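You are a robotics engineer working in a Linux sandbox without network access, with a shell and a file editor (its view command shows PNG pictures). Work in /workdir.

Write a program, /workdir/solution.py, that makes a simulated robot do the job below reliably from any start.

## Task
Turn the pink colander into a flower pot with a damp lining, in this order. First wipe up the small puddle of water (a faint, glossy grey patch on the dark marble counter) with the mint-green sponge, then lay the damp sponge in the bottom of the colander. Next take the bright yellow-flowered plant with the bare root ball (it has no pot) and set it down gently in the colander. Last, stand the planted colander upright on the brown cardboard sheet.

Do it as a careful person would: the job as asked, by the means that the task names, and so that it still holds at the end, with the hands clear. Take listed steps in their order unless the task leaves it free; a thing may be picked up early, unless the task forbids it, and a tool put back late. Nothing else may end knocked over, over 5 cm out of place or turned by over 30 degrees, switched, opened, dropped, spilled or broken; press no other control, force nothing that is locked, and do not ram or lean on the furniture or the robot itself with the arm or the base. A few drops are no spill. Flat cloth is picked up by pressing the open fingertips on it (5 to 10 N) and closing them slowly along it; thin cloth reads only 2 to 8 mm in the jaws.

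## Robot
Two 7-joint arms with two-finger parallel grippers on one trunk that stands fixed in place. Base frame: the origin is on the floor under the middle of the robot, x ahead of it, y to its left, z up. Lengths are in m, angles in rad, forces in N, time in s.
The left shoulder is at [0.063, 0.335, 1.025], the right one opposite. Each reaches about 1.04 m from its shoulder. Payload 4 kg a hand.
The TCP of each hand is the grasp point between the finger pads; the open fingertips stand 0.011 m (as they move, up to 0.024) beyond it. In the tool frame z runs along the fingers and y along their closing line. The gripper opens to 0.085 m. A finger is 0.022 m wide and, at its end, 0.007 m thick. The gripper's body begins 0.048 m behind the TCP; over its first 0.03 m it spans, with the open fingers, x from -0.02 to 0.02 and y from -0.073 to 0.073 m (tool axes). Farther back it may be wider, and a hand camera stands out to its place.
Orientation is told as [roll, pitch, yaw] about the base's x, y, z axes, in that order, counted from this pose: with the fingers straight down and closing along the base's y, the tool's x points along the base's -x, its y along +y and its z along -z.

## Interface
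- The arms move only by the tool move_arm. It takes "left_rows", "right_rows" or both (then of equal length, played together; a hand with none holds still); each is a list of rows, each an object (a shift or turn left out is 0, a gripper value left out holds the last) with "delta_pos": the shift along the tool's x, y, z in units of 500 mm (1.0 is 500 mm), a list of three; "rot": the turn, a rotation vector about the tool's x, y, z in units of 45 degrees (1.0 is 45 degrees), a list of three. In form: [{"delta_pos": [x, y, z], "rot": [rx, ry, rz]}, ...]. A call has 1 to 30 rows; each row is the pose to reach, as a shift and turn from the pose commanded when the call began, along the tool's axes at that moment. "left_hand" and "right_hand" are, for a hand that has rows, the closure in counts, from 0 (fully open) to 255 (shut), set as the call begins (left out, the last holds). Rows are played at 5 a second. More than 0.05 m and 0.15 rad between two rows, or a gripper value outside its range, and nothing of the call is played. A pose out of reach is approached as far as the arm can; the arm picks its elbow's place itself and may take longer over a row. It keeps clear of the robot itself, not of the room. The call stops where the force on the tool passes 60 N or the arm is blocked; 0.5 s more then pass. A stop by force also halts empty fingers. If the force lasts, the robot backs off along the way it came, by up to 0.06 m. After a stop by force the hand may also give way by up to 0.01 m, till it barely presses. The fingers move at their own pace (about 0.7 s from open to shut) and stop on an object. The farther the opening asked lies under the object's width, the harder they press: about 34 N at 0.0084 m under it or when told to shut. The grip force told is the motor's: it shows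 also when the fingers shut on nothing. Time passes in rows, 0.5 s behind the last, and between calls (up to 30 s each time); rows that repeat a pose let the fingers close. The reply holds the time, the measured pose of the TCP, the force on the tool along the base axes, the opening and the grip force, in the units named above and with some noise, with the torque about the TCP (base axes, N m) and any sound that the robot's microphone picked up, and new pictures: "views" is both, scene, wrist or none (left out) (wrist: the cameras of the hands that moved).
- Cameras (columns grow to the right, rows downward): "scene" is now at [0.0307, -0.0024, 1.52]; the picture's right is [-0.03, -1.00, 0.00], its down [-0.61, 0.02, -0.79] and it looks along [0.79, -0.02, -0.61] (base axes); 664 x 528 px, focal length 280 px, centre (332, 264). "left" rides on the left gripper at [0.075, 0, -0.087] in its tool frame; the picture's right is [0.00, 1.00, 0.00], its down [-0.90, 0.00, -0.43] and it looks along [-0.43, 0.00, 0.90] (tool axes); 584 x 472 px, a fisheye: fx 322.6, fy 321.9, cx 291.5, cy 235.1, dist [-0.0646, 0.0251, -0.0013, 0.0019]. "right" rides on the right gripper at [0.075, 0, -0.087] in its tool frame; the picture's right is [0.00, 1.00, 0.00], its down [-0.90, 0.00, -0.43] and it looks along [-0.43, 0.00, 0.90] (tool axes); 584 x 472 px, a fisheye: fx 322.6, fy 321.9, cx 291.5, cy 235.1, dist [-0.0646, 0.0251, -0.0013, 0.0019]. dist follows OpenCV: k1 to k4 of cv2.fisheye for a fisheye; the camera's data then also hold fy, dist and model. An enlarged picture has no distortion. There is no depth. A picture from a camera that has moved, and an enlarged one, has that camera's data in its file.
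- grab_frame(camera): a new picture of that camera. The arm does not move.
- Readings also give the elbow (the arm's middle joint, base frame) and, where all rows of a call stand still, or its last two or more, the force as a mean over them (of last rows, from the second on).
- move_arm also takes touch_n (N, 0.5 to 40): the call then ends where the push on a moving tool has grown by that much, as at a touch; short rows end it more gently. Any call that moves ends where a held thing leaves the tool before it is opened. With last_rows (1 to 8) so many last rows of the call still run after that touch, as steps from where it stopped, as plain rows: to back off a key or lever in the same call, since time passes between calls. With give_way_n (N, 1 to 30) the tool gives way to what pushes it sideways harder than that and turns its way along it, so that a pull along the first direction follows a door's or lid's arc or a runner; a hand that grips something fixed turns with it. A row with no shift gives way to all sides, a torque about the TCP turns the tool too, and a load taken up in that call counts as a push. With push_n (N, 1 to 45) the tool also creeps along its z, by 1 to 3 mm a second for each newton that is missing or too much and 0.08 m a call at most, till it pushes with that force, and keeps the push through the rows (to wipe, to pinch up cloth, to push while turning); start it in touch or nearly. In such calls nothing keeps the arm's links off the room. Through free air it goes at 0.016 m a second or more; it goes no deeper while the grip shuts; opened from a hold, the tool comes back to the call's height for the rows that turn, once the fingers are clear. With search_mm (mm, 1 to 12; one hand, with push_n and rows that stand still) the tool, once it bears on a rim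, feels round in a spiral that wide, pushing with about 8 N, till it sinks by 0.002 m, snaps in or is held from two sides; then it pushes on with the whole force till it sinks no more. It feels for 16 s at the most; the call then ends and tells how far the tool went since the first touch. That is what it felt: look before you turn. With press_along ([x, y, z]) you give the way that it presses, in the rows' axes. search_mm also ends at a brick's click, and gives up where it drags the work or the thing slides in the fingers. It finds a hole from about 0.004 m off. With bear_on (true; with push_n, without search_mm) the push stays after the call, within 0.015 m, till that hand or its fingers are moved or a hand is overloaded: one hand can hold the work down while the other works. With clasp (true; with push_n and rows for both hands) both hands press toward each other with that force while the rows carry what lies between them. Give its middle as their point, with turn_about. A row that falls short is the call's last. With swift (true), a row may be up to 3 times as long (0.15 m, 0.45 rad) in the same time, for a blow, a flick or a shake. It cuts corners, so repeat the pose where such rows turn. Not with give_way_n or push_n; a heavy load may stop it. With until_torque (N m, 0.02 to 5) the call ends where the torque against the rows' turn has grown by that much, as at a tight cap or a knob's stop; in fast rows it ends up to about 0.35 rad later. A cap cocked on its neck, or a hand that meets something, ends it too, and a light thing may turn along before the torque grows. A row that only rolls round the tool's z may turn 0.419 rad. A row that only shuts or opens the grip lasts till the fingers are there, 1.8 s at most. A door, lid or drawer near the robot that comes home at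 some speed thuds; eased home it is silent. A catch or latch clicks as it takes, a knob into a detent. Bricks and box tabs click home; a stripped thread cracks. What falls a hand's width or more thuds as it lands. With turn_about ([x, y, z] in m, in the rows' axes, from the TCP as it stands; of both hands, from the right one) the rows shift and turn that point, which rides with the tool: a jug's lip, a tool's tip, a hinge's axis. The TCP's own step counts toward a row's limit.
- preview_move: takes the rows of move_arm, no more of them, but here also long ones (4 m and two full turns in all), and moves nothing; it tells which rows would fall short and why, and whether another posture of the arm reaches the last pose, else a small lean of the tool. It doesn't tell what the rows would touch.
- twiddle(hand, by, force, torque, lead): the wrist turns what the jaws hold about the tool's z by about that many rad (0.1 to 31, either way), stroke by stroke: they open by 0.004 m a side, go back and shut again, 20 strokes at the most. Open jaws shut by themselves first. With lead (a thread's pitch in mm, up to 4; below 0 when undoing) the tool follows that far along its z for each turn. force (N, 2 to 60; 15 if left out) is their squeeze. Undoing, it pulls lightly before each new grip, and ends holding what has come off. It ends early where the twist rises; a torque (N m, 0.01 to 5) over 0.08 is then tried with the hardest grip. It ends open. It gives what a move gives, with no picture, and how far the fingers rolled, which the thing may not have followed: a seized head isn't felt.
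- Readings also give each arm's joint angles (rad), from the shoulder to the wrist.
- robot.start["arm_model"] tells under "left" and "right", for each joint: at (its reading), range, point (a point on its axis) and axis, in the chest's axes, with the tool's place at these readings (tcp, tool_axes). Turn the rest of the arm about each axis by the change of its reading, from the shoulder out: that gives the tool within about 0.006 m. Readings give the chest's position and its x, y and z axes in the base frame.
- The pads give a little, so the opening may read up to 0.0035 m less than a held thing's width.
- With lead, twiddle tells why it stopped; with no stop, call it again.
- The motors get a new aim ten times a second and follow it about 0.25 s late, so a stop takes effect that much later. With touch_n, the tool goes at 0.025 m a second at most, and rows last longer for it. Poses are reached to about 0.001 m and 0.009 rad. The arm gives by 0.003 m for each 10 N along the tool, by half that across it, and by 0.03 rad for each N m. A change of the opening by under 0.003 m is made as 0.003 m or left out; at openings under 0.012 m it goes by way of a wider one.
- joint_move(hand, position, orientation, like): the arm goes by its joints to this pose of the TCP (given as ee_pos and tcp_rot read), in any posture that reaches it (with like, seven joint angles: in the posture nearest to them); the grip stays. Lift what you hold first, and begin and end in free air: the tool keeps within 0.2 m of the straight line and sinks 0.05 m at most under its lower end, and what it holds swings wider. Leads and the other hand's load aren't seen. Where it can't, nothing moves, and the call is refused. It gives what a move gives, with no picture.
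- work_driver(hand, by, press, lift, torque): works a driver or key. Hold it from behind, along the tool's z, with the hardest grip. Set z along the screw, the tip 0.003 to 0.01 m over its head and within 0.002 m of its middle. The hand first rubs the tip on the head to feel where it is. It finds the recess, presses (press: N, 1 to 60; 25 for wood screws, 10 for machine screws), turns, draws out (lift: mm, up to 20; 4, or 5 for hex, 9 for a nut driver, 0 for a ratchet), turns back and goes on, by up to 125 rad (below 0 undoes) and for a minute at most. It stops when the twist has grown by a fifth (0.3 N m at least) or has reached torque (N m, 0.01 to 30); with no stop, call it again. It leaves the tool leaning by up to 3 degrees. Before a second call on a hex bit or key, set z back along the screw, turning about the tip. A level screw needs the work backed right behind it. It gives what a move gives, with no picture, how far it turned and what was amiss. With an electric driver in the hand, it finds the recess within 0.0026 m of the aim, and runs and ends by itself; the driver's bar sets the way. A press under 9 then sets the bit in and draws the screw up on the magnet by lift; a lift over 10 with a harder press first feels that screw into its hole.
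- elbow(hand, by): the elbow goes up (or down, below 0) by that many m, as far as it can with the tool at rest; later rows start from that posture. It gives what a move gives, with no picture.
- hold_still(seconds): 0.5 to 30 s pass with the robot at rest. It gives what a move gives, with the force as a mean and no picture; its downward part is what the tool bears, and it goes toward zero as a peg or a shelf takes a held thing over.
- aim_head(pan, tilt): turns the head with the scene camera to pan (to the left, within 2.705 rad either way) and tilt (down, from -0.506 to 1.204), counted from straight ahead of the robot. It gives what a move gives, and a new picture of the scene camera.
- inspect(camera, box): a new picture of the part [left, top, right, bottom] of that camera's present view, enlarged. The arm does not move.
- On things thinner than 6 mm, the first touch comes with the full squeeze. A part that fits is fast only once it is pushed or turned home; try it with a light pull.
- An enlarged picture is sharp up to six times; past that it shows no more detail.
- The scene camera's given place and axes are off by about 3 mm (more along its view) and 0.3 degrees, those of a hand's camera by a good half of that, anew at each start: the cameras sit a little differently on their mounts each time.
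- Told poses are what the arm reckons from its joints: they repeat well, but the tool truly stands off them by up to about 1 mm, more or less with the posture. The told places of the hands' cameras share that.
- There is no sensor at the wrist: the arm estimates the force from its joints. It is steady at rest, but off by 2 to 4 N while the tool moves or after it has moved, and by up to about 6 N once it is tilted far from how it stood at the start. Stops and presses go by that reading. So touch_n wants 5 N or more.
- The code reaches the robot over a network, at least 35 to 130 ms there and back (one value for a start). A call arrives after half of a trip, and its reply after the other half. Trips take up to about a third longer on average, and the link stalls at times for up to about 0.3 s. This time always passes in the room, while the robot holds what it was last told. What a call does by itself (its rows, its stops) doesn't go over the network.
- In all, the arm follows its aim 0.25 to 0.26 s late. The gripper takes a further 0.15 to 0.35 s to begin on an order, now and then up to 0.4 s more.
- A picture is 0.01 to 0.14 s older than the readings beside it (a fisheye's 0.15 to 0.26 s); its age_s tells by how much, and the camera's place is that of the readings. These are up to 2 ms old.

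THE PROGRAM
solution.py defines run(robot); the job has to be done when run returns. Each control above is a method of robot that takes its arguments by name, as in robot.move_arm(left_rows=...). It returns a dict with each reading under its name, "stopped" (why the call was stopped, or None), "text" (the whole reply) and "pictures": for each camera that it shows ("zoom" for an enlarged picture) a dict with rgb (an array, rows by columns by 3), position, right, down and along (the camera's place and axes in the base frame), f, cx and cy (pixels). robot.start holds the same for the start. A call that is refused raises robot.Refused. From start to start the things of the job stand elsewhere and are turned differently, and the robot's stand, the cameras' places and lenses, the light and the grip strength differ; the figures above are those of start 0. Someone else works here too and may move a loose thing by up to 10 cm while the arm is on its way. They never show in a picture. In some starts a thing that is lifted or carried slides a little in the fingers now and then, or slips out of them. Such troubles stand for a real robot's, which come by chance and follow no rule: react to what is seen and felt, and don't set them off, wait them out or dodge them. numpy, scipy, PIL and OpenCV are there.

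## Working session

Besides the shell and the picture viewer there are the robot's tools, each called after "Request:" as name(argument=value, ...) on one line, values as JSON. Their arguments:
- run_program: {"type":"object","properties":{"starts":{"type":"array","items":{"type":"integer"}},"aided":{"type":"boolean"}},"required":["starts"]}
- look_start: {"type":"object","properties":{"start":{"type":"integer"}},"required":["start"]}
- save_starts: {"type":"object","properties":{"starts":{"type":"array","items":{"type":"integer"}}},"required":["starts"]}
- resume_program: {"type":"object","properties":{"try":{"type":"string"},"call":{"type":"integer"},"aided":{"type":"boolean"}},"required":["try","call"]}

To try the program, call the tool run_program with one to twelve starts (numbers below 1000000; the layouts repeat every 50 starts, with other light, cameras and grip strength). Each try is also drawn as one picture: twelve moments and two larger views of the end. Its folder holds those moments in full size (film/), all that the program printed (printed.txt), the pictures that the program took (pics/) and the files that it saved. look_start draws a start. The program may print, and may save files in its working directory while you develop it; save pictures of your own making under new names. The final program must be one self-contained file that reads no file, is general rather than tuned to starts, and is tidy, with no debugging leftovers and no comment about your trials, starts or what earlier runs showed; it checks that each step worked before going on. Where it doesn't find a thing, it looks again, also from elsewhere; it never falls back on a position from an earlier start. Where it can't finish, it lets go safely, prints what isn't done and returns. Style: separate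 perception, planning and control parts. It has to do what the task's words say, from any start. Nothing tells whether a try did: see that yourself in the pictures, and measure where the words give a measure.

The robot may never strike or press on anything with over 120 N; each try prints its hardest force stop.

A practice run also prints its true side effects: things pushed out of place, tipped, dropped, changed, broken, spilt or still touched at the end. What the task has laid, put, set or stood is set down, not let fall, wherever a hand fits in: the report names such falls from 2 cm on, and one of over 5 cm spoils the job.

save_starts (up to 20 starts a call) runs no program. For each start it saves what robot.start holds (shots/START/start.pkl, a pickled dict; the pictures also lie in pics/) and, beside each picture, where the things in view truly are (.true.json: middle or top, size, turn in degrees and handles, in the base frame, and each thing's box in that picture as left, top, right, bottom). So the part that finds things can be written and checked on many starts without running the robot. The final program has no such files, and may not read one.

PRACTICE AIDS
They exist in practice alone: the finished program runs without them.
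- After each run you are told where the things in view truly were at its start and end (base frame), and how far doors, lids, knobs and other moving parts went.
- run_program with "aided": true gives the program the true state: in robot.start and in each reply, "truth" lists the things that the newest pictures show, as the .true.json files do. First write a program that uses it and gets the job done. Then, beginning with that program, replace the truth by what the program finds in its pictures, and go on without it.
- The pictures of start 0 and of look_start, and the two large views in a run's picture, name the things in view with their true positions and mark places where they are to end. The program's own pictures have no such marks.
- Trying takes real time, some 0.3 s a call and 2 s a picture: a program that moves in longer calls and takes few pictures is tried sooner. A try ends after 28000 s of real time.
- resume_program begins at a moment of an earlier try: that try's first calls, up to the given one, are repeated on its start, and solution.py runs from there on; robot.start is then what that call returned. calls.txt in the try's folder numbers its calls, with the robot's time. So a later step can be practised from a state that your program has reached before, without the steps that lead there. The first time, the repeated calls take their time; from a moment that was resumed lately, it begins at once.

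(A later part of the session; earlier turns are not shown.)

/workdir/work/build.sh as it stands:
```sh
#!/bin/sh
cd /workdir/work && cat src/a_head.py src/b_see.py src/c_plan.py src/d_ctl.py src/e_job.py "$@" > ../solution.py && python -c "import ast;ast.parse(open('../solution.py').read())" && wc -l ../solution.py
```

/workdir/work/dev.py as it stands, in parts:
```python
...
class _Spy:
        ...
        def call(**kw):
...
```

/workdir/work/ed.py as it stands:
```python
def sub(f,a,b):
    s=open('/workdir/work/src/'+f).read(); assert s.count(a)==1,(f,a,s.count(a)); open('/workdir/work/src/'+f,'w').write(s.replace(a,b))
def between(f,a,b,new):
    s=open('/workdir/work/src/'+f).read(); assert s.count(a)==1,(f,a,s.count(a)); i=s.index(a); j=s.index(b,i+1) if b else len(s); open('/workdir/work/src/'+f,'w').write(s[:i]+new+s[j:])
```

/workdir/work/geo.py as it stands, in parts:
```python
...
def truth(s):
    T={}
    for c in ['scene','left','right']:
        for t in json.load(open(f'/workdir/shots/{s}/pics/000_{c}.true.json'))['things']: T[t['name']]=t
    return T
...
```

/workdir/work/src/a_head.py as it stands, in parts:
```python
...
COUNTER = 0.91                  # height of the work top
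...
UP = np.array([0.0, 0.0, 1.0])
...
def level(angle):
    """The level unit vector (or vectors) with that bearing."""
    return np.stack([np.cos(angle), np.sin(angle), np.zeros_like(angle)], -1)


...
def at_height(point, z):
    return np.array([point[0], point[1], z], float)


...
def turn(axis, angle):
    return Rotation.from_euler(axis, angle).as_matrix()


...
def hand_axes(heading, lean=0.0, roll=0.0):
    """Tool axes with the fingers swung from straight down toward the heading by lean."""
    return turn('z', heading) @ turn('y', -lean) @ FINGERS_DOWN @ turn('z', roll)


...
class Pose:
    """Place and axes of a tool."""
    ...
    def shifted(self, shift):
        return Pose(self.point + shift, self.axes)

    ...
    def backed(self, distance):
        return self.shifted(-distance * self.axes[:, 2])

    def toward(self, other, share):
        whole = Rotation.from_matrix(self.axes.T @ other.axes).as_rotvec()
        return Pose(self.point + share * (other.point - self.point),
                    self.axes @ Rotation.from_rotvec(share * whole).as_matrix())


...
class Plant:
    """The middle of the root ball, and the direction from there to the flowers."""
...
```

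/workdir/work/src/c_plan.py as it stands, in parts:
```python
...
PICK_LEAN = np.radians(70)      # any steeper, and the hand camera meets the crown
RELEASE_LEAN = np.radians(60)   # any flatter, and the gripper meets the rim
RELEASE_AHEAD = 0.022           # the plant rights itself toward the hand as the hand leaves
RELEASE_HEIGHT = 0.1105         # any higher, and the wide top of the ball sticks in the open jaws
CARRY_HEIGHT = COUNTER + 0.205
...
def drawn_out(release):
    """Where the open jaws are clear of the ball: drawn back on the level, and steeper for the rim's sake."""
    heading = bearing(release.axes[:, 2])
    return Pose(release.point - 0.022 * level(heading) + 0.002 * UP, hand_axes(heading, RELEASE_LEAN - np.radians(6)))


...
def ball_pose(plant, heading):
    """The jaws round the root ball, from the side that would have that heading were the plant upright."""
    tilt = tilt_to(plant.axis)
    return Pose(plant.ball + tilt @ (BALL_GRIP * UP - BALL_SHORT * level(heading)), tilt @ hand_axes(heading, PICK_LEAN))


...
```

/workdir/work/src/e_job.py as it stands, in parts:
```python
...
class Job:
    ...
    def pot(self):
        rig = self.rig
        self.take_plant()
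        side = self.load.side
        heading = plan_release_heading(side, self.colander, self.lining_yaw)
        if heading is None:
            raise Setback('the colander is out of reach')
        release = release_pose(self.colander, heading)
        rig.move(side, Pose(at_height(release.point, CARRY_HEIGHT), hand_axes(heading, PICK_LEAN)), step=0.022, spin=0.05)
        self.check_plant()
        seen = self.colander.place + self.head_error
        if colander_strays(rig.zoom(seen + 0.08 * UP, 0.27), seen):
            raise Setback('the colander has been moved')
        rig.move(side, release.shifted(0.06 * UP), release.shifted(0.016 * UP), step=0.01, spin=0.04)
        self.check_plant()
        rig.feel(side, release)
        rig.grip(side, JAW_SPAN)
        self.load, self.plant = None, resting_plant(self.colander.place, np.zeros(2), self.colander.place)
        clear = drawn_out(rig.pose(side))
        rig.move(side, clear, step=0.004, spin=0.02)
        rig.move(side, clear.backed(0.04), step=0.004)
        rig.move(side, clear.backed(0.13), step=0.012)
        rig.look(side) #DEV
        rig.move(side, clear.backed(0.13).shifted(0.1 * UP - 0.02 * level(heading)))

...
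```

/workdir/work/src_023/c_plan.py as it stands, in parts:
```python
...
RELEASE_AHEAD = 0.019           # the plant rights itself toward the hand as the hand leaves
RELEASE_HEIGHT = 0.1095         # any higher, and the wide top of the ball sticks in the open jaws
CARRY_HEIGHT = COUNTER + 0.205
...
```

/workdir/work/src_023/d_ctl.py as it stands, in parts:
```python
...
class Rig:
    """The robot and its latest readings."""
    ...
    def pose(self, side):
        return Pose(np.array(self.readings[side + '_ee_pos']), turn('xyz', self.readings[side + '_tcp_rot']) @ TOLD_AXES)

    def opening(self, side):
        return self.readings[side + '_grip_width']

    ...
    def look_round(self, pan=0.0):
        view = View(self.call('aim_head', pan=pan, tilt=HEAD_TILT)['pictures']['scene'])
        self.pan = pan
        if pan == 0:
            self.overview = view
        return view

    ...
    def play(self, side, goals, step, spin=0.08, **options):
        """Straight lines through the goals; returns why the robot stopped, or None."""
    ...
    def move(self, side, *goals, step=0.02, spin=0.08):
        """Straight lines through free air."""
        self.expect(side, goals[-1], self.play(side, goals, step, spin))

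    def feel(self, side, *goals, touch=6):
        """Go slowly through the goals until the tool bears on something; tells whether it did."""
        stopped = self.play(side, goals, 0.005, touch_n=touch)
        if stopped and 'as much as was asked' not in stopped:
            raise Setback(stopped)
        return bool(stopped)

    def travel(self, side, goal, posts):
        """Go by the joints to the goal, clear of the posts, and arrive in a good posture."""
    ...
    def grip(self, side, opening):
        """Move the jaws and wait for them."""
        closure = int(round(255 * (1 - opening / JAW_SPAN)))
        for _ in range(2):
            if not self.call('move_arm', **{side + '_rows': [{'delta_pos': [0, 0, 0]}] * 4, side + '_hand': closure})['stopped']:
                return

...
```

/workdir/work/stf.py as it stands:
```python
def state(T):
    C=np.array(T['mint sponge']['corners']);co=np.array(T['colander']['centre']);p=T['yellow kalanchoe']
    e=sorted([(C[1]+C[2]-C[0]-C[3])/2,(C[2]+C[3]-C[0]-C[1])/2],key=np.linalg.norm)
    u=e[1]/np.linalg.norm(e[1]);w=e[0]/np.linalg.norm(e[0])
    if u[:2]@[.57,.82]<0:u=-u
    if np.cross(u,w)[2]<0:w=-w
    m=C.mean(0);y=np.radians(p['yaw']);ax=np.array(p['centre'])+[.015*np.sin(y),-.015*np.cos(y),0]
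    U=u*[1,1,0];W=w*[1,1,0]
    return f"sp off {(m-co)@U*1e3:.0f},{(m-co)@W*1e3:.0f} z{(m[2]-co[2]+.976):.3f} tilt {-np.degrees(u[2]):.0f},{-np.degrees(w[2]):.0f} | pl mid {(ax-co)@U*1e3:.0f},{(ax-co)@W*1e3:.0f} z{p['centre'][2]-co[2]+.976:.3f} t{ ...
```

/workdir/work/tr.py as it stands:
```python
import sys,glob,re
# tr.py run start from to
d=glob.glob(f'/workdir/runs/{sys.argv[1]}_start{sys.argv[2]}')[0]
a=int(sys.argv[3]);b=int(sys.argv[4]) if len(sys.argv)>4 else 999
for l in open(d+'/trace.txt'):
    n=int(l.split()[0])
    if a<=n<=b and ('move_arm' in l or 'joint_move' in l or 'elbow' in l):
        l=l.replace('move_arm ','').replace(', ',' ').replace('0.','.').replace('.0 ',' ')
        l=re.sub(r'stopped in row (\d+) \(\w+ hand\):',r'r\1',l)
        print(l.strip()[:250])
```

Request:
run_program(starts=[0,1,2,4,5,6,7,8], aided=true)

```text
start 0: the program ran to its end; ended at 249 s after 119 calls; force stops 0; side effects: none; picture: runs/027_start0/film.png
truly, at the start (base frame, m): mint sponge middle [0.55, -0.42, 0.922]; colander middle [0.539, -0.148, 0.976], turned -82.0 degrees; yellow kalanchoe middle [0.723, 0.355, 1.023], turned -126.0 degrees; spray card top [0.908, 0.007, 0.913], turned 177.0 degrees
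truly, at the end (base frame, m): mint sponge middle [0.884, 0.016, 0.961]; colander middle [0.888, 0.015, 0.98], turned -84.0 degrees; yellow kalanchoe middle [0.91, 0.009, 1.082], turned -120.0 degrees; spray card top [0.908, 0.007, 0.913], turned 177.0 degrees; rain boot middle [0.28, -1.0, 1.096], turned -70.0 degrees; lid middle [0.51, -0.85, 1.087], turned 90.0 degrees; spray paint can middle [0.51, -0.85, 0.998], turned 90.0 degrees; cream kalanchoe middle [0.551, 0.648, 1.032], turned 90.0 degrees
truly, parts that move: plant mister trigger turns from 0 (shut) to 20 (open) degrees: -0 at the start, -0 to -0 on the way, -0 at the end
   plant [ 0.716  0.364 -0.032 -0.027] 0.62 [0.718 0.347 1.106]
   plant [ 0.545 -0.138  0.077 -0.157] 0.68 [ 0.563 -0.17   1.16 ]
   plant [ 0.894  0.025  0.065 -0.15 ] 0.66 [ 0.918 -0.01   1.159]
done
END min[0.884, 0.016, 0.961] tNone col[0.888, 0.015, 0.98] t0 yel[0.91, 0.009, 1.082] t7

start 1: the program ran to its end; ended at 243 s after 120 calls; force stops 0; side effects: none; picture: runs/027_start1/film.png
truly, at the start (base frame, m): mint sponge middle [0.55, -0.37, 0.922]; colander middle [0.555, -0.087, 0.976], turned -172.0 degrees; yellow kalanchoe middle [0.505, 0.403, 1.023], turned -51.0 degrees; spray card top [0.921, 0.084, 0.913], turned -86.0 degrees
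truly, at the end (base frame, m): mint sponge middle [0.914, 0.089, 0.961]; colander middle [0.915, 0.089, 0.98], turned -151.0 degrees; yellow kalanchoe middle [0.924, 0.109, 1.085], turned -21.0 degrees; spray card top [0.921, 0.084, 0.913], turned -86.0 degrees; rain boot middle [0.28, -0.95, 1.096], turned -70.0 degrees; lid middle [0.51, -0.8, 1.087], turned 90.0 degrees; spray paint can middle [0.51, -0.8, 0.998], turned 90.0 degrees; cream kalanchoe middle [0.551, 0.698, 1.032], turned 90.0 degrees
truly, parts that move: plant mister trigger turns from 0 (shut) to 20 (open) degrees: -0 at the start, -0 to -0 on the way, -0 at the end
   plant [ 0.495  0.395 -0.036 -0.009] 0.53 [0.507 0.393 1.107]
   plant [ 0.564 -0.075  0.029 -0.093] 0.74 [ 0.575 -0.093  1.167]
   plant [ 0.921  0.1   -0.036 -0.088] 0.67 [0.923 0.088 1.184]
done
END min[0.914, 0.089, 0.961] tNone col[0.915, 0.089, 0.98] t0 yel[0.924, 0.109, 1.085] t5

start 2: the program ran to its end; ended at 231 s after 115 calls; force stops 0; side effects: none; picture: runs/027_start2/film.png
truly, at the start (base frame, m): mint sponge middle [0.5, -0.37, 0.922]; colander middle [0.442, -0.058, 0.976], turned -89.0 degrees; yellow kalanchoe middle [0.506, 0.363, 1.023], turned 27.0 degrees; spray card top [0.848, 0.17, 0.913], turned 84.0 degrees
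truly, at the end (base frame, m): mint sponge middle [0.849, 0.174, 0.961]; colander middle [0.849, 0.175, 0.98], turned -92.0 degrees; yellow kalanchoe middle [0.84, 0.191, 1.083], turned 50.0 degrees; spray card top [0.848, 0.17, 0.913], turned 84.0 degrees; lid middle [0.46, -0.8, 1.087], turned 90.0 degrees; rain boot middle [0.23, -0.95, 1.096], turned -70.0 degrees; spray paint can middle [0.46, -0.8, 0.998], turned 90.0 degrees; cream kalanchoe middle [0.501, 0.698, 1.032], turned 90.0 degrees; orange mini rose middle [0.503, 0.818, 1.043], turned 90.0 degrees; nursery pot middle [0.514, 0.696, 0.958], turned 90.0 degrees
truly, parts that move: plant mister trigger turns from 0 (shut) to 20 (open) degrees: -0 at the start, -0 to -0 on the way, -0 at the end; kitchen scale tare button slides from 0 (shut) to 2 (open) mm: -0 at the start, -0 to -0 on the way, -0 at the end
   plant [0.507 0.351 0.058 0.026] 0.36 [0.513 0.367 1.107]
   plant [ 0.446 -0.047 -0.025 -0.024] 0.65 [ 0.437 -0.047  1.175]
   plant [ 0.855  0.187 -0.135 -0.021] 0.73 [0.831 0.196 1.167]
done
END min[0.849, 0.174, 0.961] tNone col[0.849, 0.175, 0.98] t0 yel[0.84, 0.191, 1.083] t4

start 4: the program ran to its end; ended at 253 s after 122 calls; force stops 0; side effects: none; picture: runs/027_start4/film.png
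truly, at the start (base frame, m): mint sponge middle [0.55, -0.37, 0.922]; colander middle [0.507, 0.029, 0.976], turned -81.0 degrees; yellow kalanchoe middle [0.482, 0.351, 1.023], turned -26.0 degrees; spray card top [0.89, 0.2, 0.913], turned 173.0 degrees
truly, at the end (base frame, m): mint sponge middle [0.892, 0.204, 0.96]; colander middle [0.893, 0.205, 0.98], turned -82.0 degrees; yellow kalanchoe middle [0.899, 0.226, 1.084], turned -4.0 degrees; spray card top [0.89, 0.2, 0.913], turned 173.0 degrees; rain boot middle [0.28, -0.95, 1.096], turned -70.0 degrees; lid middle [0.51, -0.8, 1.087], turned 90.0 degrees; spray paint can middle [0.51, -0.8, 0.998], turned 90.0 degrees; cream kalanchoe middle [0.551, 0.698, 1.032], turned 90.0 degrees
truly, parts that move: kitchen scale tare button slides from 0 (shut) to 2 (open) mm: -0 at the start, -0 to -0 on the way, -0 at the end; plant mister trigger turns from 0 (shut) to 20 (open) degrees: -0 at the start, -0 to -0 on the way, -0 at the end
   plant [0.469 0.338 0.137 0.057] 0.55 [0.485 0.343 1.105]
   plant [0.519 0.046 0.049 0.079] 0.62 [0.532 0.06  1.174]
   plant [ 0.904  0.218 -0.053 -0.062] 0.67 [0.899 0.209 1.18 ]
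done
END min[0.892, 0.204, 0.96] tNone col[0.893, 0.205, 0.98] t0 yel[0.899, 0.226, 1.084] t4

start 5: the program ran to its end; ended at 222 s after 113 calls; force stops 0; side effects: none; picture: runs/027_start5/film.png
truly, at the start (base frame, m): mint sponge middle [0.55, -0.42, 0.922]; colander middle [0.557, -0.184, 0.976], turned -3.0 degrees; yellow kalanchoe middle [0.595, 0.334, 1.023], turned 147.0 degrees; spray card top [0.87, -0.038, 0.913], turned 90.0 degrees
truly, at the end (base frame, m): mint sponge middle [0.879, -0.034, 0.961]; colander middle [0.879, -0.035, 0.98], turned -39.0 degrees; yellow kalanchoe middle [0.87, -0.043, 1.082], turned 115.0 degrees; spray card top [0.87, -0.038, 0.913], turned 90.0 degrees; rain boot middle [0.28, -1.0, 1.096], turned -70.0 degrees; lid middle [0.51, -0.85, 1.087], turned 90.0 degrees; spray paint can middle [0.51, -0.85, 0.998], turned 90.0 degrees; cream kalanchoe middle [0.551, 0.648, 1.032], turned 90.0 degrees
truly, parts that move: plant mister trigger turns from 0 (shut) to 20 (open) degrees: -0 at the start, -0 to -0 on the way, -0 at the end
   plant [ 0.605  0.349 -0.015 -0.034] 0.65 [0.595 0.339 1.099]
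   plant [ 0.569 -0.165  0.105  0.163] 0.76 [ 0.574 -0.148  1.177]
   plant [ 0.89  -0.031 -0.114 -0.052] 0.67 [ 0.871 -0.034  1.175]
done
END min[0.879, -0.034, 0.961] tNone col[0.879, -0.035, 0.98] t0 yel[0.87, -0.043, 1.082] t6

start 6: the program ran to its end; ended at 234 s after 113 calls; force stops 0; side effects: none; picture: runs/027_start6/film.png
truly, at the start (base frame, m): mint sponge middle [0.55, -0.37, 0.922]; colander middle [0.534, -0.009, 0.976], turned 72.0 degrees; yellow kalanchoe middle [0.491, 0.309, 1.023], turned 142.0 degrees; spray card top [0.887, 0.015, 0.913], turned 94.0 degrees
truly, at the end (base frame, m): mint sponge middle [0.881, 0.016, 0.961]; colander middle [0.885, 0.019, 0.98], turned 76.0 degrees; yellow kalanchoe middle [0.886, 0.01, 1.082], turned 156.0 degrees; spray card top [0.887, 0.015, 0.913], turned 94.0 degrees; rain boot middle [0.28, -0.95, 1.096], turned -70.0 degrees; lid middle [0.51, -0.8, 1.087], turned 90.0 degrees; spray paint can middle [0.51, -0.8, 0.998], turned 90.0 degrees; cream kalanchoe middle [0.551, 0.698, 1.032], turned 90.0 degrees
truly, parts that move: plant mister trigger turns from 0 (shut) to 20 (open) degrees: -0 at the start, -0 to -0 on the way, -0 at the end
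   plant [ 0.497  0.322  0.025 -0.015] 0.61 [0.481 0.316 1.098]
   plant [0.545 0.007 0.06  0.099] 0.54 [0.552 0.014 1.165]
   plant [ 0.89   0.028 -0.017 -0.062] 0.55 [0.878 0.007 1.166]
done
END min[0.881, 0.016, 0.961] tNone col[0.885, 0.019, 0.98] t0 yel[0.886, 0.01, 1.082] t3

start 7: the program ran to its end; ended at 149 s after 78 calls; force stops 0; side effects: none; picture: runs/027_start7/film.png
truly, at the start (base frame, m): mint sponge middle [0.5, -0.42, 0.922]; colander middle [0.466, -0.1, 0.976], turned 79.0 degrees; yellow kalanchoe middle [0.419, 0.289, 1.023], turned 53.0 degrees; spray card top [0.851, 0.051, 0.913], turned 75.0 degrees
truly, at the end (base frame, m): mint sponge middle [0.461, -0.107, 0.959]; colander middle [0.464, -0.104, 0.976], turned 78.0 degrees; yellow kalanchoe middle [0.459, -0.08, 1.081], turned 68.0 degrees; spray card top [0.851, 0.051, 0.913], turned 75.0 degrees; cream kalanchoe middle [0.501, 0.648, 1.032], turned 90.0 degrees; orange mini rose middle [0.503, 0.768, 1.043], turned 90.0 degrees; nursery pot middle [0.514, 0.646, 0.958], turned 90.0 degrees; nursery pot middle [0.514, 0.757, 0.958], turned 90.0 degrees
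   plant [ 0.436  0.277 -0.072 -0.017] 0.45 [0.429 0.293 1.109]
joint_move was refused: it found no way there; nothing moved
END min[0.461, -0.107, 0.959] tNone col[0.464, -0.104, 0.976] t0 yel[0.459, -0.08, 1.081] t4

start 8: the program ran to its end; ended at 236 s after 116 calls; force stops 0; side effects: none; picture: runs/027_start8/film.png
truly, at the start (base frame, m): mint sponge middle [0.5, -0.37, 0.922]; colander middle [0.469, -0.07, 0.976], turned -109.0 degrees; yellow kalanchoe middle [0.634, 0.395, 1.023], turned 108.0 degrees; spray card top [0.86, 0.098, 0.913], turned -178.0 degrees
truly, at the end (base frame, m): mint sponge middle [0.857, 0.091, 0.962]; colander middle [0.854, 0.093, 0.98], turned -115.0 degrees; yellow kalanchoe middle [0.809, 0.098, 1.081], turned 143.0 degrees; spray card top [0.86, 0.098, 0.913], turned -178.0 degrees; lid middle [0.46, -0.8, 1.087], turned 90.0 degrees; rain boot middle [0.23, -0.95, 1.096], turned -70.0 degrees; spray paint can middle [0.46, -0.8, 0.998], turned 90.0 degrees; cream kalanchoe middle [0.501, 0.698, 1.032], turned 90.0 degrees; orange mini rose middle [0.503, 0.818, 1.043], turned 90.0 degrees; nursery pot middle [0.514, 0.696, 0.958], turned 90.0 degrees
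truly, parts that move: plant mister trigger turns from 0 (shut) to 20 (open) degrees: -0 at the start, -0 to -0 on the way, -0 at the end
   plant [0.651 0.4   0.001 0.003] 0.62 [0.64  0.402 1.109]
   plant [ 0.478 -0.05   0.083  0.143] 0.77 [ 0.479 -0.024  1.171]
   plant [ 0.823  0.117 -0.037 -0.076] 0.51 [0.801 0.099 1.171]
done
END min[0.857, 0.091, 0.962] tNone col[0.854, 0.093, 0.98] t0 yel[0.809, 0.098, 1.081] t6
```

```bash
cd /workdir/work && python st.py 027
```

```text
027_start0 44 sp off 1,1 z0.963 tilt 0,0 
027_start0 74 sp off -1,2 z0.956 tilt -1,0 | pl mid 8,-7 z1.079 t7 rel172
027_start0 104 sp off -2,3 z0.955 tilt -1,0 | pl mid 7,-6 z1.078 t7 rel173
027_start1 45 sp off 1,1 z0.963 tilt 0,0 
027_start1 77 sp off -0,1 z0.956 tilt 2,-4 | pl mid 8,-4 z1.081 t5 rel98
027_start1 105 sp off 0,1 z0.955 tilt 2,-4 | pl mid 7,-2 z1.081 t5 rel98
027_start2 44 sp off -1,-0 z0.963 tilt 1,1 
027_start2 76 sp off -1,-0 z0.954 tilt 0,0 | pl mid 7,1 z1.080 t4 rel16
027_start2 108 sp off -1,-0 z0.953 tilt 1,0 | pl mid 7,0 z1.079 t4 rel16
027_start4 44 sp off -0,0 z0.963 tilt 1,1 
027_start4 78 sp off -2,0 z0.960 tilt 4,-1 | pl mid 25,-1 z1.081 t5 rel59
027_start4 109 sp off -1,0 z0.953 tilt 1,0 | pl mid 8,-1 z1.080 t4 rel58
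027_start5 44 sp off 0,2 z0.963 tilt 0,0 
027_start5 76 sp off -0,1 z0.961 tilt 2,0 | pl mid 38,0 z1.086 t11 rel259
027_start5 104 sp off 1,2 z0.954 tilt -0,-1 | pl mid 4,-3 z1.078 t6 rel261
027_start6 44 sp off -2,1 z0.963 tilt 2,1 
027_start6 76 sp off -4,1 z0.958 tilt 2,-4 | pl mid 38,-3 z1.084 t12 rel262
027_start6 104 sp off -4,1 z0.955 tilt 1,2 | pl mid 8,-3 z1.078 t3 rel261
027_start7 43 sp off -3,1 z0.963 tilt 3,0 
027_start7 76 sp off -4,1 z0.959 tilt 1,-4 | pl mid 20,1 z1.081 t4 rel353
027_start8 44 sp off 1,-1 z0.963 tilt 1,2 
027_start8 77 sp off -0,-0 z0.961 tilt 3,1 | pl mid 40,1 z1.086 t12 rel293
027_start8 109 sp off -0,-3 z0.956 tilt -2,5 | pl mid -6,39 z1.077 t6 rel274
```

```bash
cd /workdir/work && python tr.py 027 8 92 106 | sed 's/q \[[^]]*\]//' | cut -d' ' -f1,3-; echo; python tr.py 027 7 70 | cut -d'|' -f1; tail -1 ../runs/027_start7/trace.txt | cut -c1-500
```

```text
92 stand l [.2184 .6861 1.2796] F [-.5 -.4 -.1] w .0451 g   | co[.469 -.071 .976] -109 t0 ye[.475 -.044 1.086] 129 t12
93 stand joint_move l [.3906 .4159 1.2371] F [1.7 -.5 -1.2] w .0451 g .1  | co[.469 -.071 .976] -109 t0 ye[.475 -.044 1.086] 129 t12
94 stand joint_move l [.3008 .1551 1.1888] F [.5 -2 -.3] w .0451 g .1  | co[.469 -.071 .976] -109 t0 ye[.475 -.044 1.086] 129 t12
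95 stand joint_move l [.3247 -.0337 1.118] F [.9 -1.6 -.7] w .0451 g .2  | co[.469 -.071 .976] -109 t0 ye[.475 -.044 1.086] 129 t12
97 stand l [.3484 -.0396 1.0636] F [2.2 -1.6 .2] w .0451 g .1  | co[.469 -.071 .976] -109 t0 ye[.475 -.044 1.086] 129 t12
98 stand l [.3706 -.0463 1.0071] F [1.7 -1.7 1.0] w .0451 g .1  | co[.469 -.071 .976] -109 t0 ye[.475 -.044 1.086] 129 t12
99 stand l [.3704 -.0458 1.0074] F [2.3 .4 .3] w .004 g 34.4  | co[.468 -.076 .976] -112 t0 ye[.423 -.087 1.072] 137 t22
100 stand l [.3703 -.0468 1.0266] F [.4 -1.5 -8.0] w .0045 g 33.8  | co[.468 -.078 .996] -113 t1 ye[.422 -.089 1.091] 136 t22
101 stand l [.73 .1155 1.0284] F [1.8 -1.6 -6.8] w .0045 g 34.1  | co[.827 .082 .998] -114 t1 ye[.781 .073 1.093] 135 t22
102 stand l [.7574 .1281 1.026] F [1.1 -1.3 -6.6] w .0045 g 34.2  | co[.854 .094 .994] -115 t0 ye[.808 .085 1.09] 134 t22
103 stand l [.7574 .1268 1.0113] F [.1  -3.1] w .0045 g 34  | co[.854 .093 .98] -115 t0 ye[.808 .084 1.075] 135 t22
104 stand l [.757 .1265 1.0093] F [.3 -1.8 -.2] w .04 g .2  | co[.855 .093 .98] -115 t0 ye[.822 .104 1.08] 136 t12
105 stand l [.7274 .1352 1.0832] F [.9 -1.9 -.4] w .04 g .1  | co[.854 .093 .98] -115 t0 ye[.809 .098 1.081] 143 t6
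106 survey joint_move l [.5326 .5508 1.2891] F [2.3 -.8 -.7] w .04 g   |

70 135.1 pot r [.4735 -.0816 1.036] F [-1.3 -.7 -5.9] w .0808 g 37.3 q [-.2 .2 -.2 2.2 1.5 -.8 -.8] 
71 136.9 pot r [.4757 -.0835 1.021] F [-.9 -1.1 -4.0] w .0808 g 37.5 q [-.2 .3 -.2 2.3 1.5 -.8 -.7] 
72 138.6 pot r [.4753 -.0832 1.0214] F [-1.3  -1.9] w .0851 g .1 q [-.2 .3 -.2 2.3 1.5 -.8 -.7] 
73 14.8 pot r [.4644 -.103 1.0233] F [.4 -.6 -1.4] w .0851 g  q [-.2 .2 -.2 2.2 1.7 -.7 -1.0] 
74 143.7 pot r [.4487 -.1306 1.047] F [-.4 1.4 -1.9] w .0851 g .1 q [-.2 .1 -.2 2.2 1.8 -.8 -1.1] 
75 146.3 pot r [.4131 -.1934 1.1002] F [-.5 1 -2.8] w .0851 g  q [-.4 -.1 - 2.2 2.1 -1.1 -1.2] 
77 148.5 pot r [.4035 -.212 1.1998] F [-.5 .7 -2.5] w .0851 g .1 q [-.4 -.2  1.9 2.2 -1.4 -1.5] 
78 survey joint_move REFUSED it found no way there; nothing moved {'hand': 'right' 'position': [.2682571215838102 -.15951604785753823 1.470018387564355] 'orientation': [1.566979012113488 .6066334299719274 -1.100630527834475] 'like': [-.47969173063162
78 survey joint_move REFUSED it found no way there; nothing moved {'hand': 'right', 'position': [0.2682571215838102, -0.15951604785753823, 1.470018387564355], 'orientation': [1.566979012113488, 0.6066334299719274, -1.100630527834475], 'like': [-0.4796917306316257, -0.8962583253516146, 0.01710000000000008, 1.844508130066935, 1.9682999999999997, -1.097390539356341, -1.323]}
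```

```bash
cd /workdir/work && for r in 024 027; do for s in 0 1 2 4 5 6 7 8; do [ -d ../runs/${r}_start$s ] && echo $r $s $(grep -E ' pot move_arm' ../runs/${r}_start$s/trace.txt | sed -E 's/.* w ([0-9.]+) .*ye.*, ([0-9.]+)\] [-0-9.]+ t([0-9]+).*/w\1 z\2 t\3 |/' | tail -6); done; done; grep -E ' pot move_arm' ../runs/021_start[156]/trace.txt | sed -E 's/.*start(.).*:([0-9]+ [0-9.]+) .* w ([0-9.]+) .*ye.*, ([0-9.]+)\] [-0-9.]+ t([0-9]+).*/\1 \2 w\3 z\4 t\5/' | tr '\n' '|'
```

```text
024 0 w0.0808 z1.089 t9 | w0.0852 z1.085 t7 | w0.0852 z1.085 t4 | w0.0852 z1.085 t3 | w0.0852 z1.085 t3 | w0.0852 z1.085 t3 |
024 1 w0.0809 z1.088 t10 | w0.0851 z1.086 t6 | w0.0851 z1.086 t4 | w0.0851 z1.086 t4 | w0.0851 z1.086 t4 | w0.0851 z1.086 t4 |
024 2 w0.0812 z1.089 t10 | w0.0853 z1.086 t8 | w0.0853 z1.085 t4 | w0.0853 z1.08 t9 | w0.0853 z1.08 t9 | w0.0853 z1.08 t9 |
024 4 w0.0816 z1.086 t10 | w0.0851 z1.085 t4 | w0.0851 z1.085 t3 | w0.0851 z1.082 t8 | w0.0851 z1.082 t8 | w0.0851 z1.082 t8 |
024 5 w0.0804 z1.094 t13 | w0.0852 z1.09 t14 | w0.0852 z1.09 t12 | w0.0852 z1.088 t8 | w0.0852 z1.087 t7 | w0.0852 z1.087 t7 |
024 6 w0.0806 z1.093 t13 | w0.0851 z1.09 t13 | w0.0851 z1.089 t12 | w0.0851 z1.087 t7 | w0.0851 z1.087 t7 | w0.0851 z1.087 t7 |
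027 0 w0.0808 z1.089 t10 | w0.0852 z1.083 t6 | w0.0852 z1.081 t5 | w0.0852 z1.079 t7 | w0.0852 z1.079 t7 | w0.0852 z1.079 t7 |
027 1 w0.0813 z1.087 t10 | w0.0851 z1.081 t6 | w0.0851 z1.081 t5 | w0.0851 z1.081 t5 | w0.0851 z1.081 t5 | w0.0851 z1.081 t5 |
027 2 w0.0812 z1.088 t10 | w0.0853 z1.082 t7 | w0.0853 z1.081 t4 | w0.0853 z1.08 t4 | w0.0853 z1.08 t4 | w0.0853 z1.08 t4 |
027 4 w0.0816 z1.085 t10 | w0.0851 z1.081 t5 | w0.0851 z1.081 t5 | w0.0851 z1.081 t5 | w0.0851 z1.081 t5 | w0.0851 z1.081 t5 |
027 5 w0.0804 z1.093 t13 | w0.0852 z1.087 t14 | w0.0852 z1.086 t11 | w0.0852 z1.086 t11 | w0.0852 z1.086 t11 | w0.0852 z1.086 t11 |
027 6 w0.0802 z1.094 t12 | w0.0851 z1.085 t14 | w0.0851 z1.084 t12 | w0.0851 z1.084 t12 | w0.0851 z1.084 t12 | w0.0851 z1.084 t12 |
027 7 w0.0808 z1.09 t10 | w0.0851 z1.081 t6 | w0.0851 z1.081 t4 | w0.0851 z1.081 t4 | w0.0851 z1.081 t4 | w0.0851 z1.081 t4 |
027 8 w0.0813 z1.091 t11 | w0.0851 z1.087 t13 | w0.0851 z1.086 t12 | w0.0851 z1.086 t12 | w0.0851 z1.086 t12 | w0.0851 z1.086 t12 |
1 52 82.6 w0.079 z1.191 t0|1 53 87.4 w0.079 z1.182 t18|1 55 90.3 w0.079 z1.093 t18|1 56 92.1 w0.079 z1.08 t18|1 57 93.8 w0.0851 z1.076 t19|1 58 97.8 w0.0851 z1.076 t19|1 60 100.1 w0.0851 z1.076 t19|1 62 105.2 w0.0851 z1.076 t19|5 52 78.3 w0.0783 z1.191 t0|5 53 83.5 w0.0783 z1.191 t18|5 55 86.4 w0.0783 z1.101 t18|5 56 88.1 w0.0783 z1.088 t18|5 57 89.9 w0.0852 z1.087 t18|5 58 93.9 w0.0852 z1.087 t18|5 60 96.1 w0.0852 z1.087 t18|5 62 100.8 w0.0852 z1.087 t18|6 52 84.9 w0.0783 z1.192 t0|6 53 88.4 w0.0783 z1.193 t18|6 55 91.3 w0.0783 z1.102 t18|6 56 93.1 w0.0783 z1.088 t18|6 57 94.9 w0.0851 z1.087 t18|6 58 98.9 w0.0851 z1.087 t18|6 60 101.3 w0.0851 z1.087 t18|6 62 107.6 w0.0851 z1.087 t18|
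```

```bash
cd /workdir/work && grep -E ' pot move_arm' ../runs/027_start[568]/trace.txt | grep 'w 0.085' | awk -F: '!s[$1]++{print $1, $2}' | cut -c1-60; cat > x4.py <<'E'
def _run(robot):
    rig=Rig(robot);s='right'
    def st():
        o=state(SPY.truth).split('pl mid ')[1].split(' rel')[0];return o
    rig.look_round()
    rel=rig.pose(s);clear=drawn_out(rel)
    def rows(poses):
        now=rig.pose(s)
        return [{'delta_pos': (now.axes.T @ (p.point - now.point) / 0.5).tolist(),'rot': (Rotation.from_matrix(now.axes.T @ p.axes).as_rotvec() / (np.pi / 4)).tolist()} for p in poses]
    print('start',st())
    for n1,n2,still in ((3,4,3),(2,3,3),(1,2,3),(5,7,3),(3,4,9)):
        end=clear.backed(.032)
        P=[rel]*still+[rel.toward(clear,(k+1)/n1) for k in range(n1)]+[clear.toward(end,(k+1)/n2) for k in range(n2)]+[end]*3
        rig.call('move_arm',right_rows=rows(P),right_hand=0)
        o=f'{n1},{n2},{still}: '+st()
        t=rig.feel(s,end.shifted(-.025*UP),touch=5)
        o+=f' | dip {t} {(rig.pose(s).point-end.point)[2]*1e3:.0f} co t{SPY.truth["colander"]["tilt"]} '+st()
        rig.move(s,end,step=.004)
        o+=' | '+st()
        rig.move(s,clear,rel,step=.005,spin=.03)
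        rig.grip(s,.07)
        print(o,'|| back',rig.opening(s),st())
E
./build.sh dev.py stf.py x4.py
```

```text
../runs/027_start5/trace.txt 72 140.4 pot move_arm r [0.5693
../runs/027_start6/trace.txt 72 145.6 pot move_arm r [0.5445
../runs/027_start8/trace.txt 73 143.9 pot move_arm r [0.4806
1268 ../solution.py
```

Request:
resume_program(try="027_start8", call=72, aided=true)

```text
start 8: the program ran to its end; ended at 203 s after 26 calls; force stops 0; side effects: kalanchoe yellow is still touched; picture: runs/028_start8/film.png
truly, at the start (base frame, m): mint sponge middle [0.5, -0.37, 0.922]; colander middle [0.469, -0.07, 0.976], turned -109.0 degrees; yellow kalanchoe middle [0.634, 0.395, 1.023], turned 108.0 degrees; spray card top [0.86, 0.098, 0.913], turned -178.0 degrees
truly, at the end (base frame, m): mint sponge middle [0.464, -0.084, 0.958]; colander middle [0.469, -0.072, 0.976], turned -110.0 degrees; yellow kalanchoe middle [0.493, -0.014, 1.069], turned 142.0 degrees; spray card top [0.86, 0.098, 0.913], turned -178.0 degrees; cream kalanchoe middle [0.501, 0.698, 1.032], turned 90.0 degrees; scrap cardboard sheet middle [0.86, 0.098, 0.912], turned -178.0 degrees; orange mini rose middle [0.503, 0.818, 1.043], turned 90.0 degrees; nursery pot middle [0.514, 0.696, 0.958], turned 90.0 degrees
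truly, parts that move: plant mister trigger turns from 0 (shut) to 20 (open) degrees: -0 at the start, -0 to -0 on the way, -0 at the end
start 40,-1 z1.091 t11
3,4,3: 23,12 z1.082 t8 | dip True -4 co t0 24,12 z1.079 t7 | 25,12 z1.082 t8 || back 0.0848 77,6 z1.070 t48
2,3,3: 77,5 z1.070 t49 | dip True -11 co t0 77,5 z1.070 t49 | 77,5 z1.070 t49 || back 0.0848 77,5 z1.070 t48
1,2,3: 77,5 z1.070 t49 | dip True -11 co t0 77,5 z1.070 t49 | 77,5 z1.070 t49 || back 0.0851 77,6 z1.069 t48
5,7,3: 78,7 z1.069 t49 | dip True -10 co t0 78,7 z1.069 t49 | 78,7 z1.069 t49 || back 0.0851 77,6 z1.069 t49
3,4,9: 77,8 z1.069 t49 | dip True -12 co t0 77,8 z1.069 t49 | 77,8 z1.069 t49 || back 0.0851 76,7 z1.069 t49
END min[0.464, -0.084, 0.958] tNone col[0.469, -0.072, 0.976] t0 yel[0.493, -0.014, 1.069] t49
```

Request:
resume_program(try="027_start6", call=71, aided=true)

```text
start 6: the program ran to its end; ended at 205 s after 26 calls; force stops 0; side effects: kalanchoe yellow is still touched; picture: runs/029_start6/film.png
truly, at the start (base frame, m): mint sponge middle [0.55, -0.37, 0.922]; colander middle [0.534, -0.009, 0.976], turned 72.0 degrees; yellow kalanchoe middle [0.491, 0.309, 1.023], turned 142.0 degrees; spray card top [0.887, 0.015, 0.913], turned 94.0 degrees
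truly, at the end (base frame, m): mint sponge middle [0.522, -0.017, 0.961]; colander middle [0.531, -0.011, 0.976], turned 73.0 degrees; yellow kalanchoe middle [0.571, 0.047, 1.075], turned 137.0 degrees; spray card top [0.887, 0.015, 0.913], turned 94.0 degrees; scrap cardboard sheet middle [0.887, 0.015, 0.912], turned 94.0 degrees; cream kalanchoe middle [0.551, 0.698, 1.032], turned 90.0 degrees
start 41,2 z1.094 t12
3,4,3: 32,-7 z1.083 t9 | dip True -15 co t0 28,-9 z1.082 t8 | 32,-10 z1.083 t10 || back 0.084 42,1 z1.081 t13
2,3,3: 32,-14 z1.081 t12 | dip True -10 co t0 32,-14 z1.081 t12 | 32,-14 z1.081 t12 || back 0.0844 43,2 z1.080 t14
1,2,3: 27,-25 z1.079 t15 | dip True -8 co t0 31,-20 z1.078 t14 | 26,-25 z1.078 t14 || back 0.0745 84,3 z1.076 t28
5,7,3: 84,6 z1.075 t29 | dip True -10 co t0 85,5 z1.075 t29 | 85,5 z1.075 t29 || back 0.0749 84,5 z1.075 t29
3,4,9: 85,7 z1.075 t29 | dip True -9 co t0 85,7 z1.075 t29 | 85,7 z1.075 t29 || back 0.0745 85,7 z1.075 t29
END min[0.522, -0.017, 0.961] tNone col[0.531, -0.011, 0.976] t0 yel[0.571, 0.047, 1.075] t29
```

```bash
cd /workdir/work && cat > x5.py <<'E'
def _ax():
    t = SPY.truth['yellow kalanchoe']
    return at_height(np.array(t['centre']) + turn('z', np.radians(t['yaw'])) @ [0,-.015,0], COUNTER+.035), t['yaw'], t['tilt'], np.array(t['centre'])
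def _run(robot):
    rig=Rig(robot);s='right'
    rig.look_round()
    home=_ax()[0];o=''
    def P(p,H,e):return Pose(ball_pose(Plant(p,UP),H).point,hand_axes(H,np.radians(90-e)))
    H0,H1=np.radians(35),np.radians(55)
    rig.travel(s,P(home,H0,16).backed(.12).shifted(.03*UP),[(.55,-.18,.14,1.05),(home[0],home[1],.08,1.15)])
    for k in range(19):
        g=P(_ax()[0],H0,16);lo=g.shifted(-.01*UP)
        rig.move(s,lo.backed(.06),lo,g,step=.012)
        rig.grip(s,.070)
        g=P(home,H1,16)
        rig.move(s,rig.pose(s).shifted(.008*UP),g.shifted(.008*UP),g,step=.008)
        rig.grip(s,.085)
        a,y,t,c0=_ax();fw=(a-g.point)@level(H1)
        o+=f'r{(np.degrees(H1)-y)%360:.0f} fw{fw*1000:.0f}:'
        for e in (21,26):
            rig.move(s,P(home,H1,e),spin=.02)
            a2,y2,t,c=_ax();o+=f' {(c-c0)@level(H1)*1000:.0f}/t{t}'
        o+='; '
        rig.move(s,g,spin=.03)
        lo=g.shifted(-.01*UP)
        rig.move(s,lo,lo.backed(.07),step=.012)
        if _ax()[2]>12:break
    print(o)
E
./build.sh dev.py stf.py x5.py; grep -n "take_plant" ../runs/027_start5/trace.txt | head -1 | cut -c1-80
```

```text
1274 ../solution.py
57:57 110.5 pot.take_plant joint_move r [0.4687, -0.3417, 1.2974] F [1.3, 2.3, -
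```

Request:
resume_program(try="027_start5", call=56, aided=true)

```text
start 5: the program ran to its end; ended at 466 s after 156 calls; force stops 0; side effects: none; picture: runs/030_start5/film.png
truly, at the start (base frame, m): mint sponge middle [0.55, -0.42, 0.922]; colander middle [0.557, -0.184, 0.976], turned -3.0 degrees; yellow kalanchoe middle [0.595, 0.334, 1.023], turned 147.0 degrees; spray card top [0.87, -0.038, 0.913], turned 90.0 degrees
truly, at the end (base frame, m): mint sponge middle [0.556, -0.183, 0.963]; colander middle [0.557, -0.184, 0.976], turned -3.0 degrees; yellow kalanchoe middle [0.597, 0.334, 1.023], turned 155.0 degrees; spray card top [0.87, -0.038, 0.913], turned 90.0 degrees; nursery pot middle [0.564, 0.535, 0.958], turned 90.0 degrees; nursery pot middle [0.686, 0.535, 0.958], turned 90.0 degrees; red holiday cactus middle [0.737, 0.537, 1.028], turned 90.0 degrees; nursery pot middle [0.564, 0.646, 0.958], turned 90.0 degrees; cream kalanchoe middle [0.551, 0.648, 1.032], turned 90.0 degrees; flower box middle [0.625, 0.646, 0.979], turned 90.0 degrees; nursery pot middle [0.686, 0.646, 0.958], turned 90.0 degrees; pink holiday cactus middle [0.734, 0.645, 1.043], turned 90.0 degrees; kitchen scale middle [0.94, 0.43, 0.919], turned 90.0 degrees
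r249 fw4: -0/t0 7/t4; r226 fw4: 0/t0 2/t1; r207 fw3: 0/t0 3/t1; r187 fw2: 0/t0 1/t0; r168 fw2: 0/t0 2/t1; r153 fw4: 0/t0 5/t3; r134 fw4: 0/t0 4/t2; r115 fw3: 6/t3 14/t7; r93 fw4: 1/t0 1/t0; r72 fw3: 0/t0 1/t0; r54 fw5: 0/t0 0/t0; r34 fw3: 0/t0 2/t0; r15 fw4: 0/t0 1/t0; r355 fw4: 0/t0 0/t0; r335 fw5: 0/t0 0/t0; r314 fw3: 1/t1 7/t3; r297 fw4: 4/t2 10/t5; r280 fw3: 7/t3 13/t6; r261 fw4: 6/t3 13/t7; 
END min[0.556, -0.183, 0.963] tNone col[0.557, -0.184, 0.976] t0 yel[0.597, 0.334, 1.023] t0
```

```bash
cd /workdir/work && python - <<'E'
from ed import *
sub('c_plan.py',"RELEASE_LEAN = np.radians(60) ","RELEASE_LEAN = np.radians(58) ")
sub('c_plan.py',"RELEASE_AHEAD = 0.022 ","RELEASE_AHEAD = 0.014 ")
sub('c_plan.py',"RELEASE_HEIGHT = 0.1105 ","RELEASE_HEIGHT = 0.1095 ")
sub('e_job.py','''        rig.move(side, clear, step=0.004, spin=0.02)
        rig.move(side, clear.backed(0.04), step=0.004)
''','''        prop = clear.backed(0.032)
        rig.move(side, clear, prop, step=0.006, spin=0.03)
        rig.feel(side, prop.shifted(-0.02 * UP), step=0.002)      # a touch on the rim lets the plant settle against the hand
        rig.call('hold_still', seconds=1.0)
        rig.move(side, prop, clear.backed(0.05), step=0.004)
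''')
sub('d_ctl.py','''*goals, touch=6):''','''*goals, touch=6, step=0.005):''')
sub('d_ctl.py','''self.play(side, goals, 0.005, touch_n=touch)''','''self.play(side, goals, step, touch_n=touch)''')
E
cat > rel.sh <<'E'
#!/bin/sh
# tilt of the plant over the release and the stand step
for d in /workdir/runs/$1*; do echo ${d##*_} $(grep -E ' (pot|stand) move_arm' $d/trace.txt | sed -E 's/.* (pot|stand) move_arm . \[[^]]*, ([0-9.]+)\] F.* w ([0-9.]+) .*ye.*, ([0-9.]+)\] [-0-9.]+ t([0-9]+)( STOP)?.*/\2 w\3 z\4 t\5\6 |/' | sed -E 's/w0\.0/w/; s/z1\./z/; s/^1\.//' | tail -n +3); done
E
chmod +x rel.sh; sed -i "s/^    print('   plant'.*#DEV//" src/b_see.py; ./build.sh dev.py
```

```text
1240 ../solution.py
```

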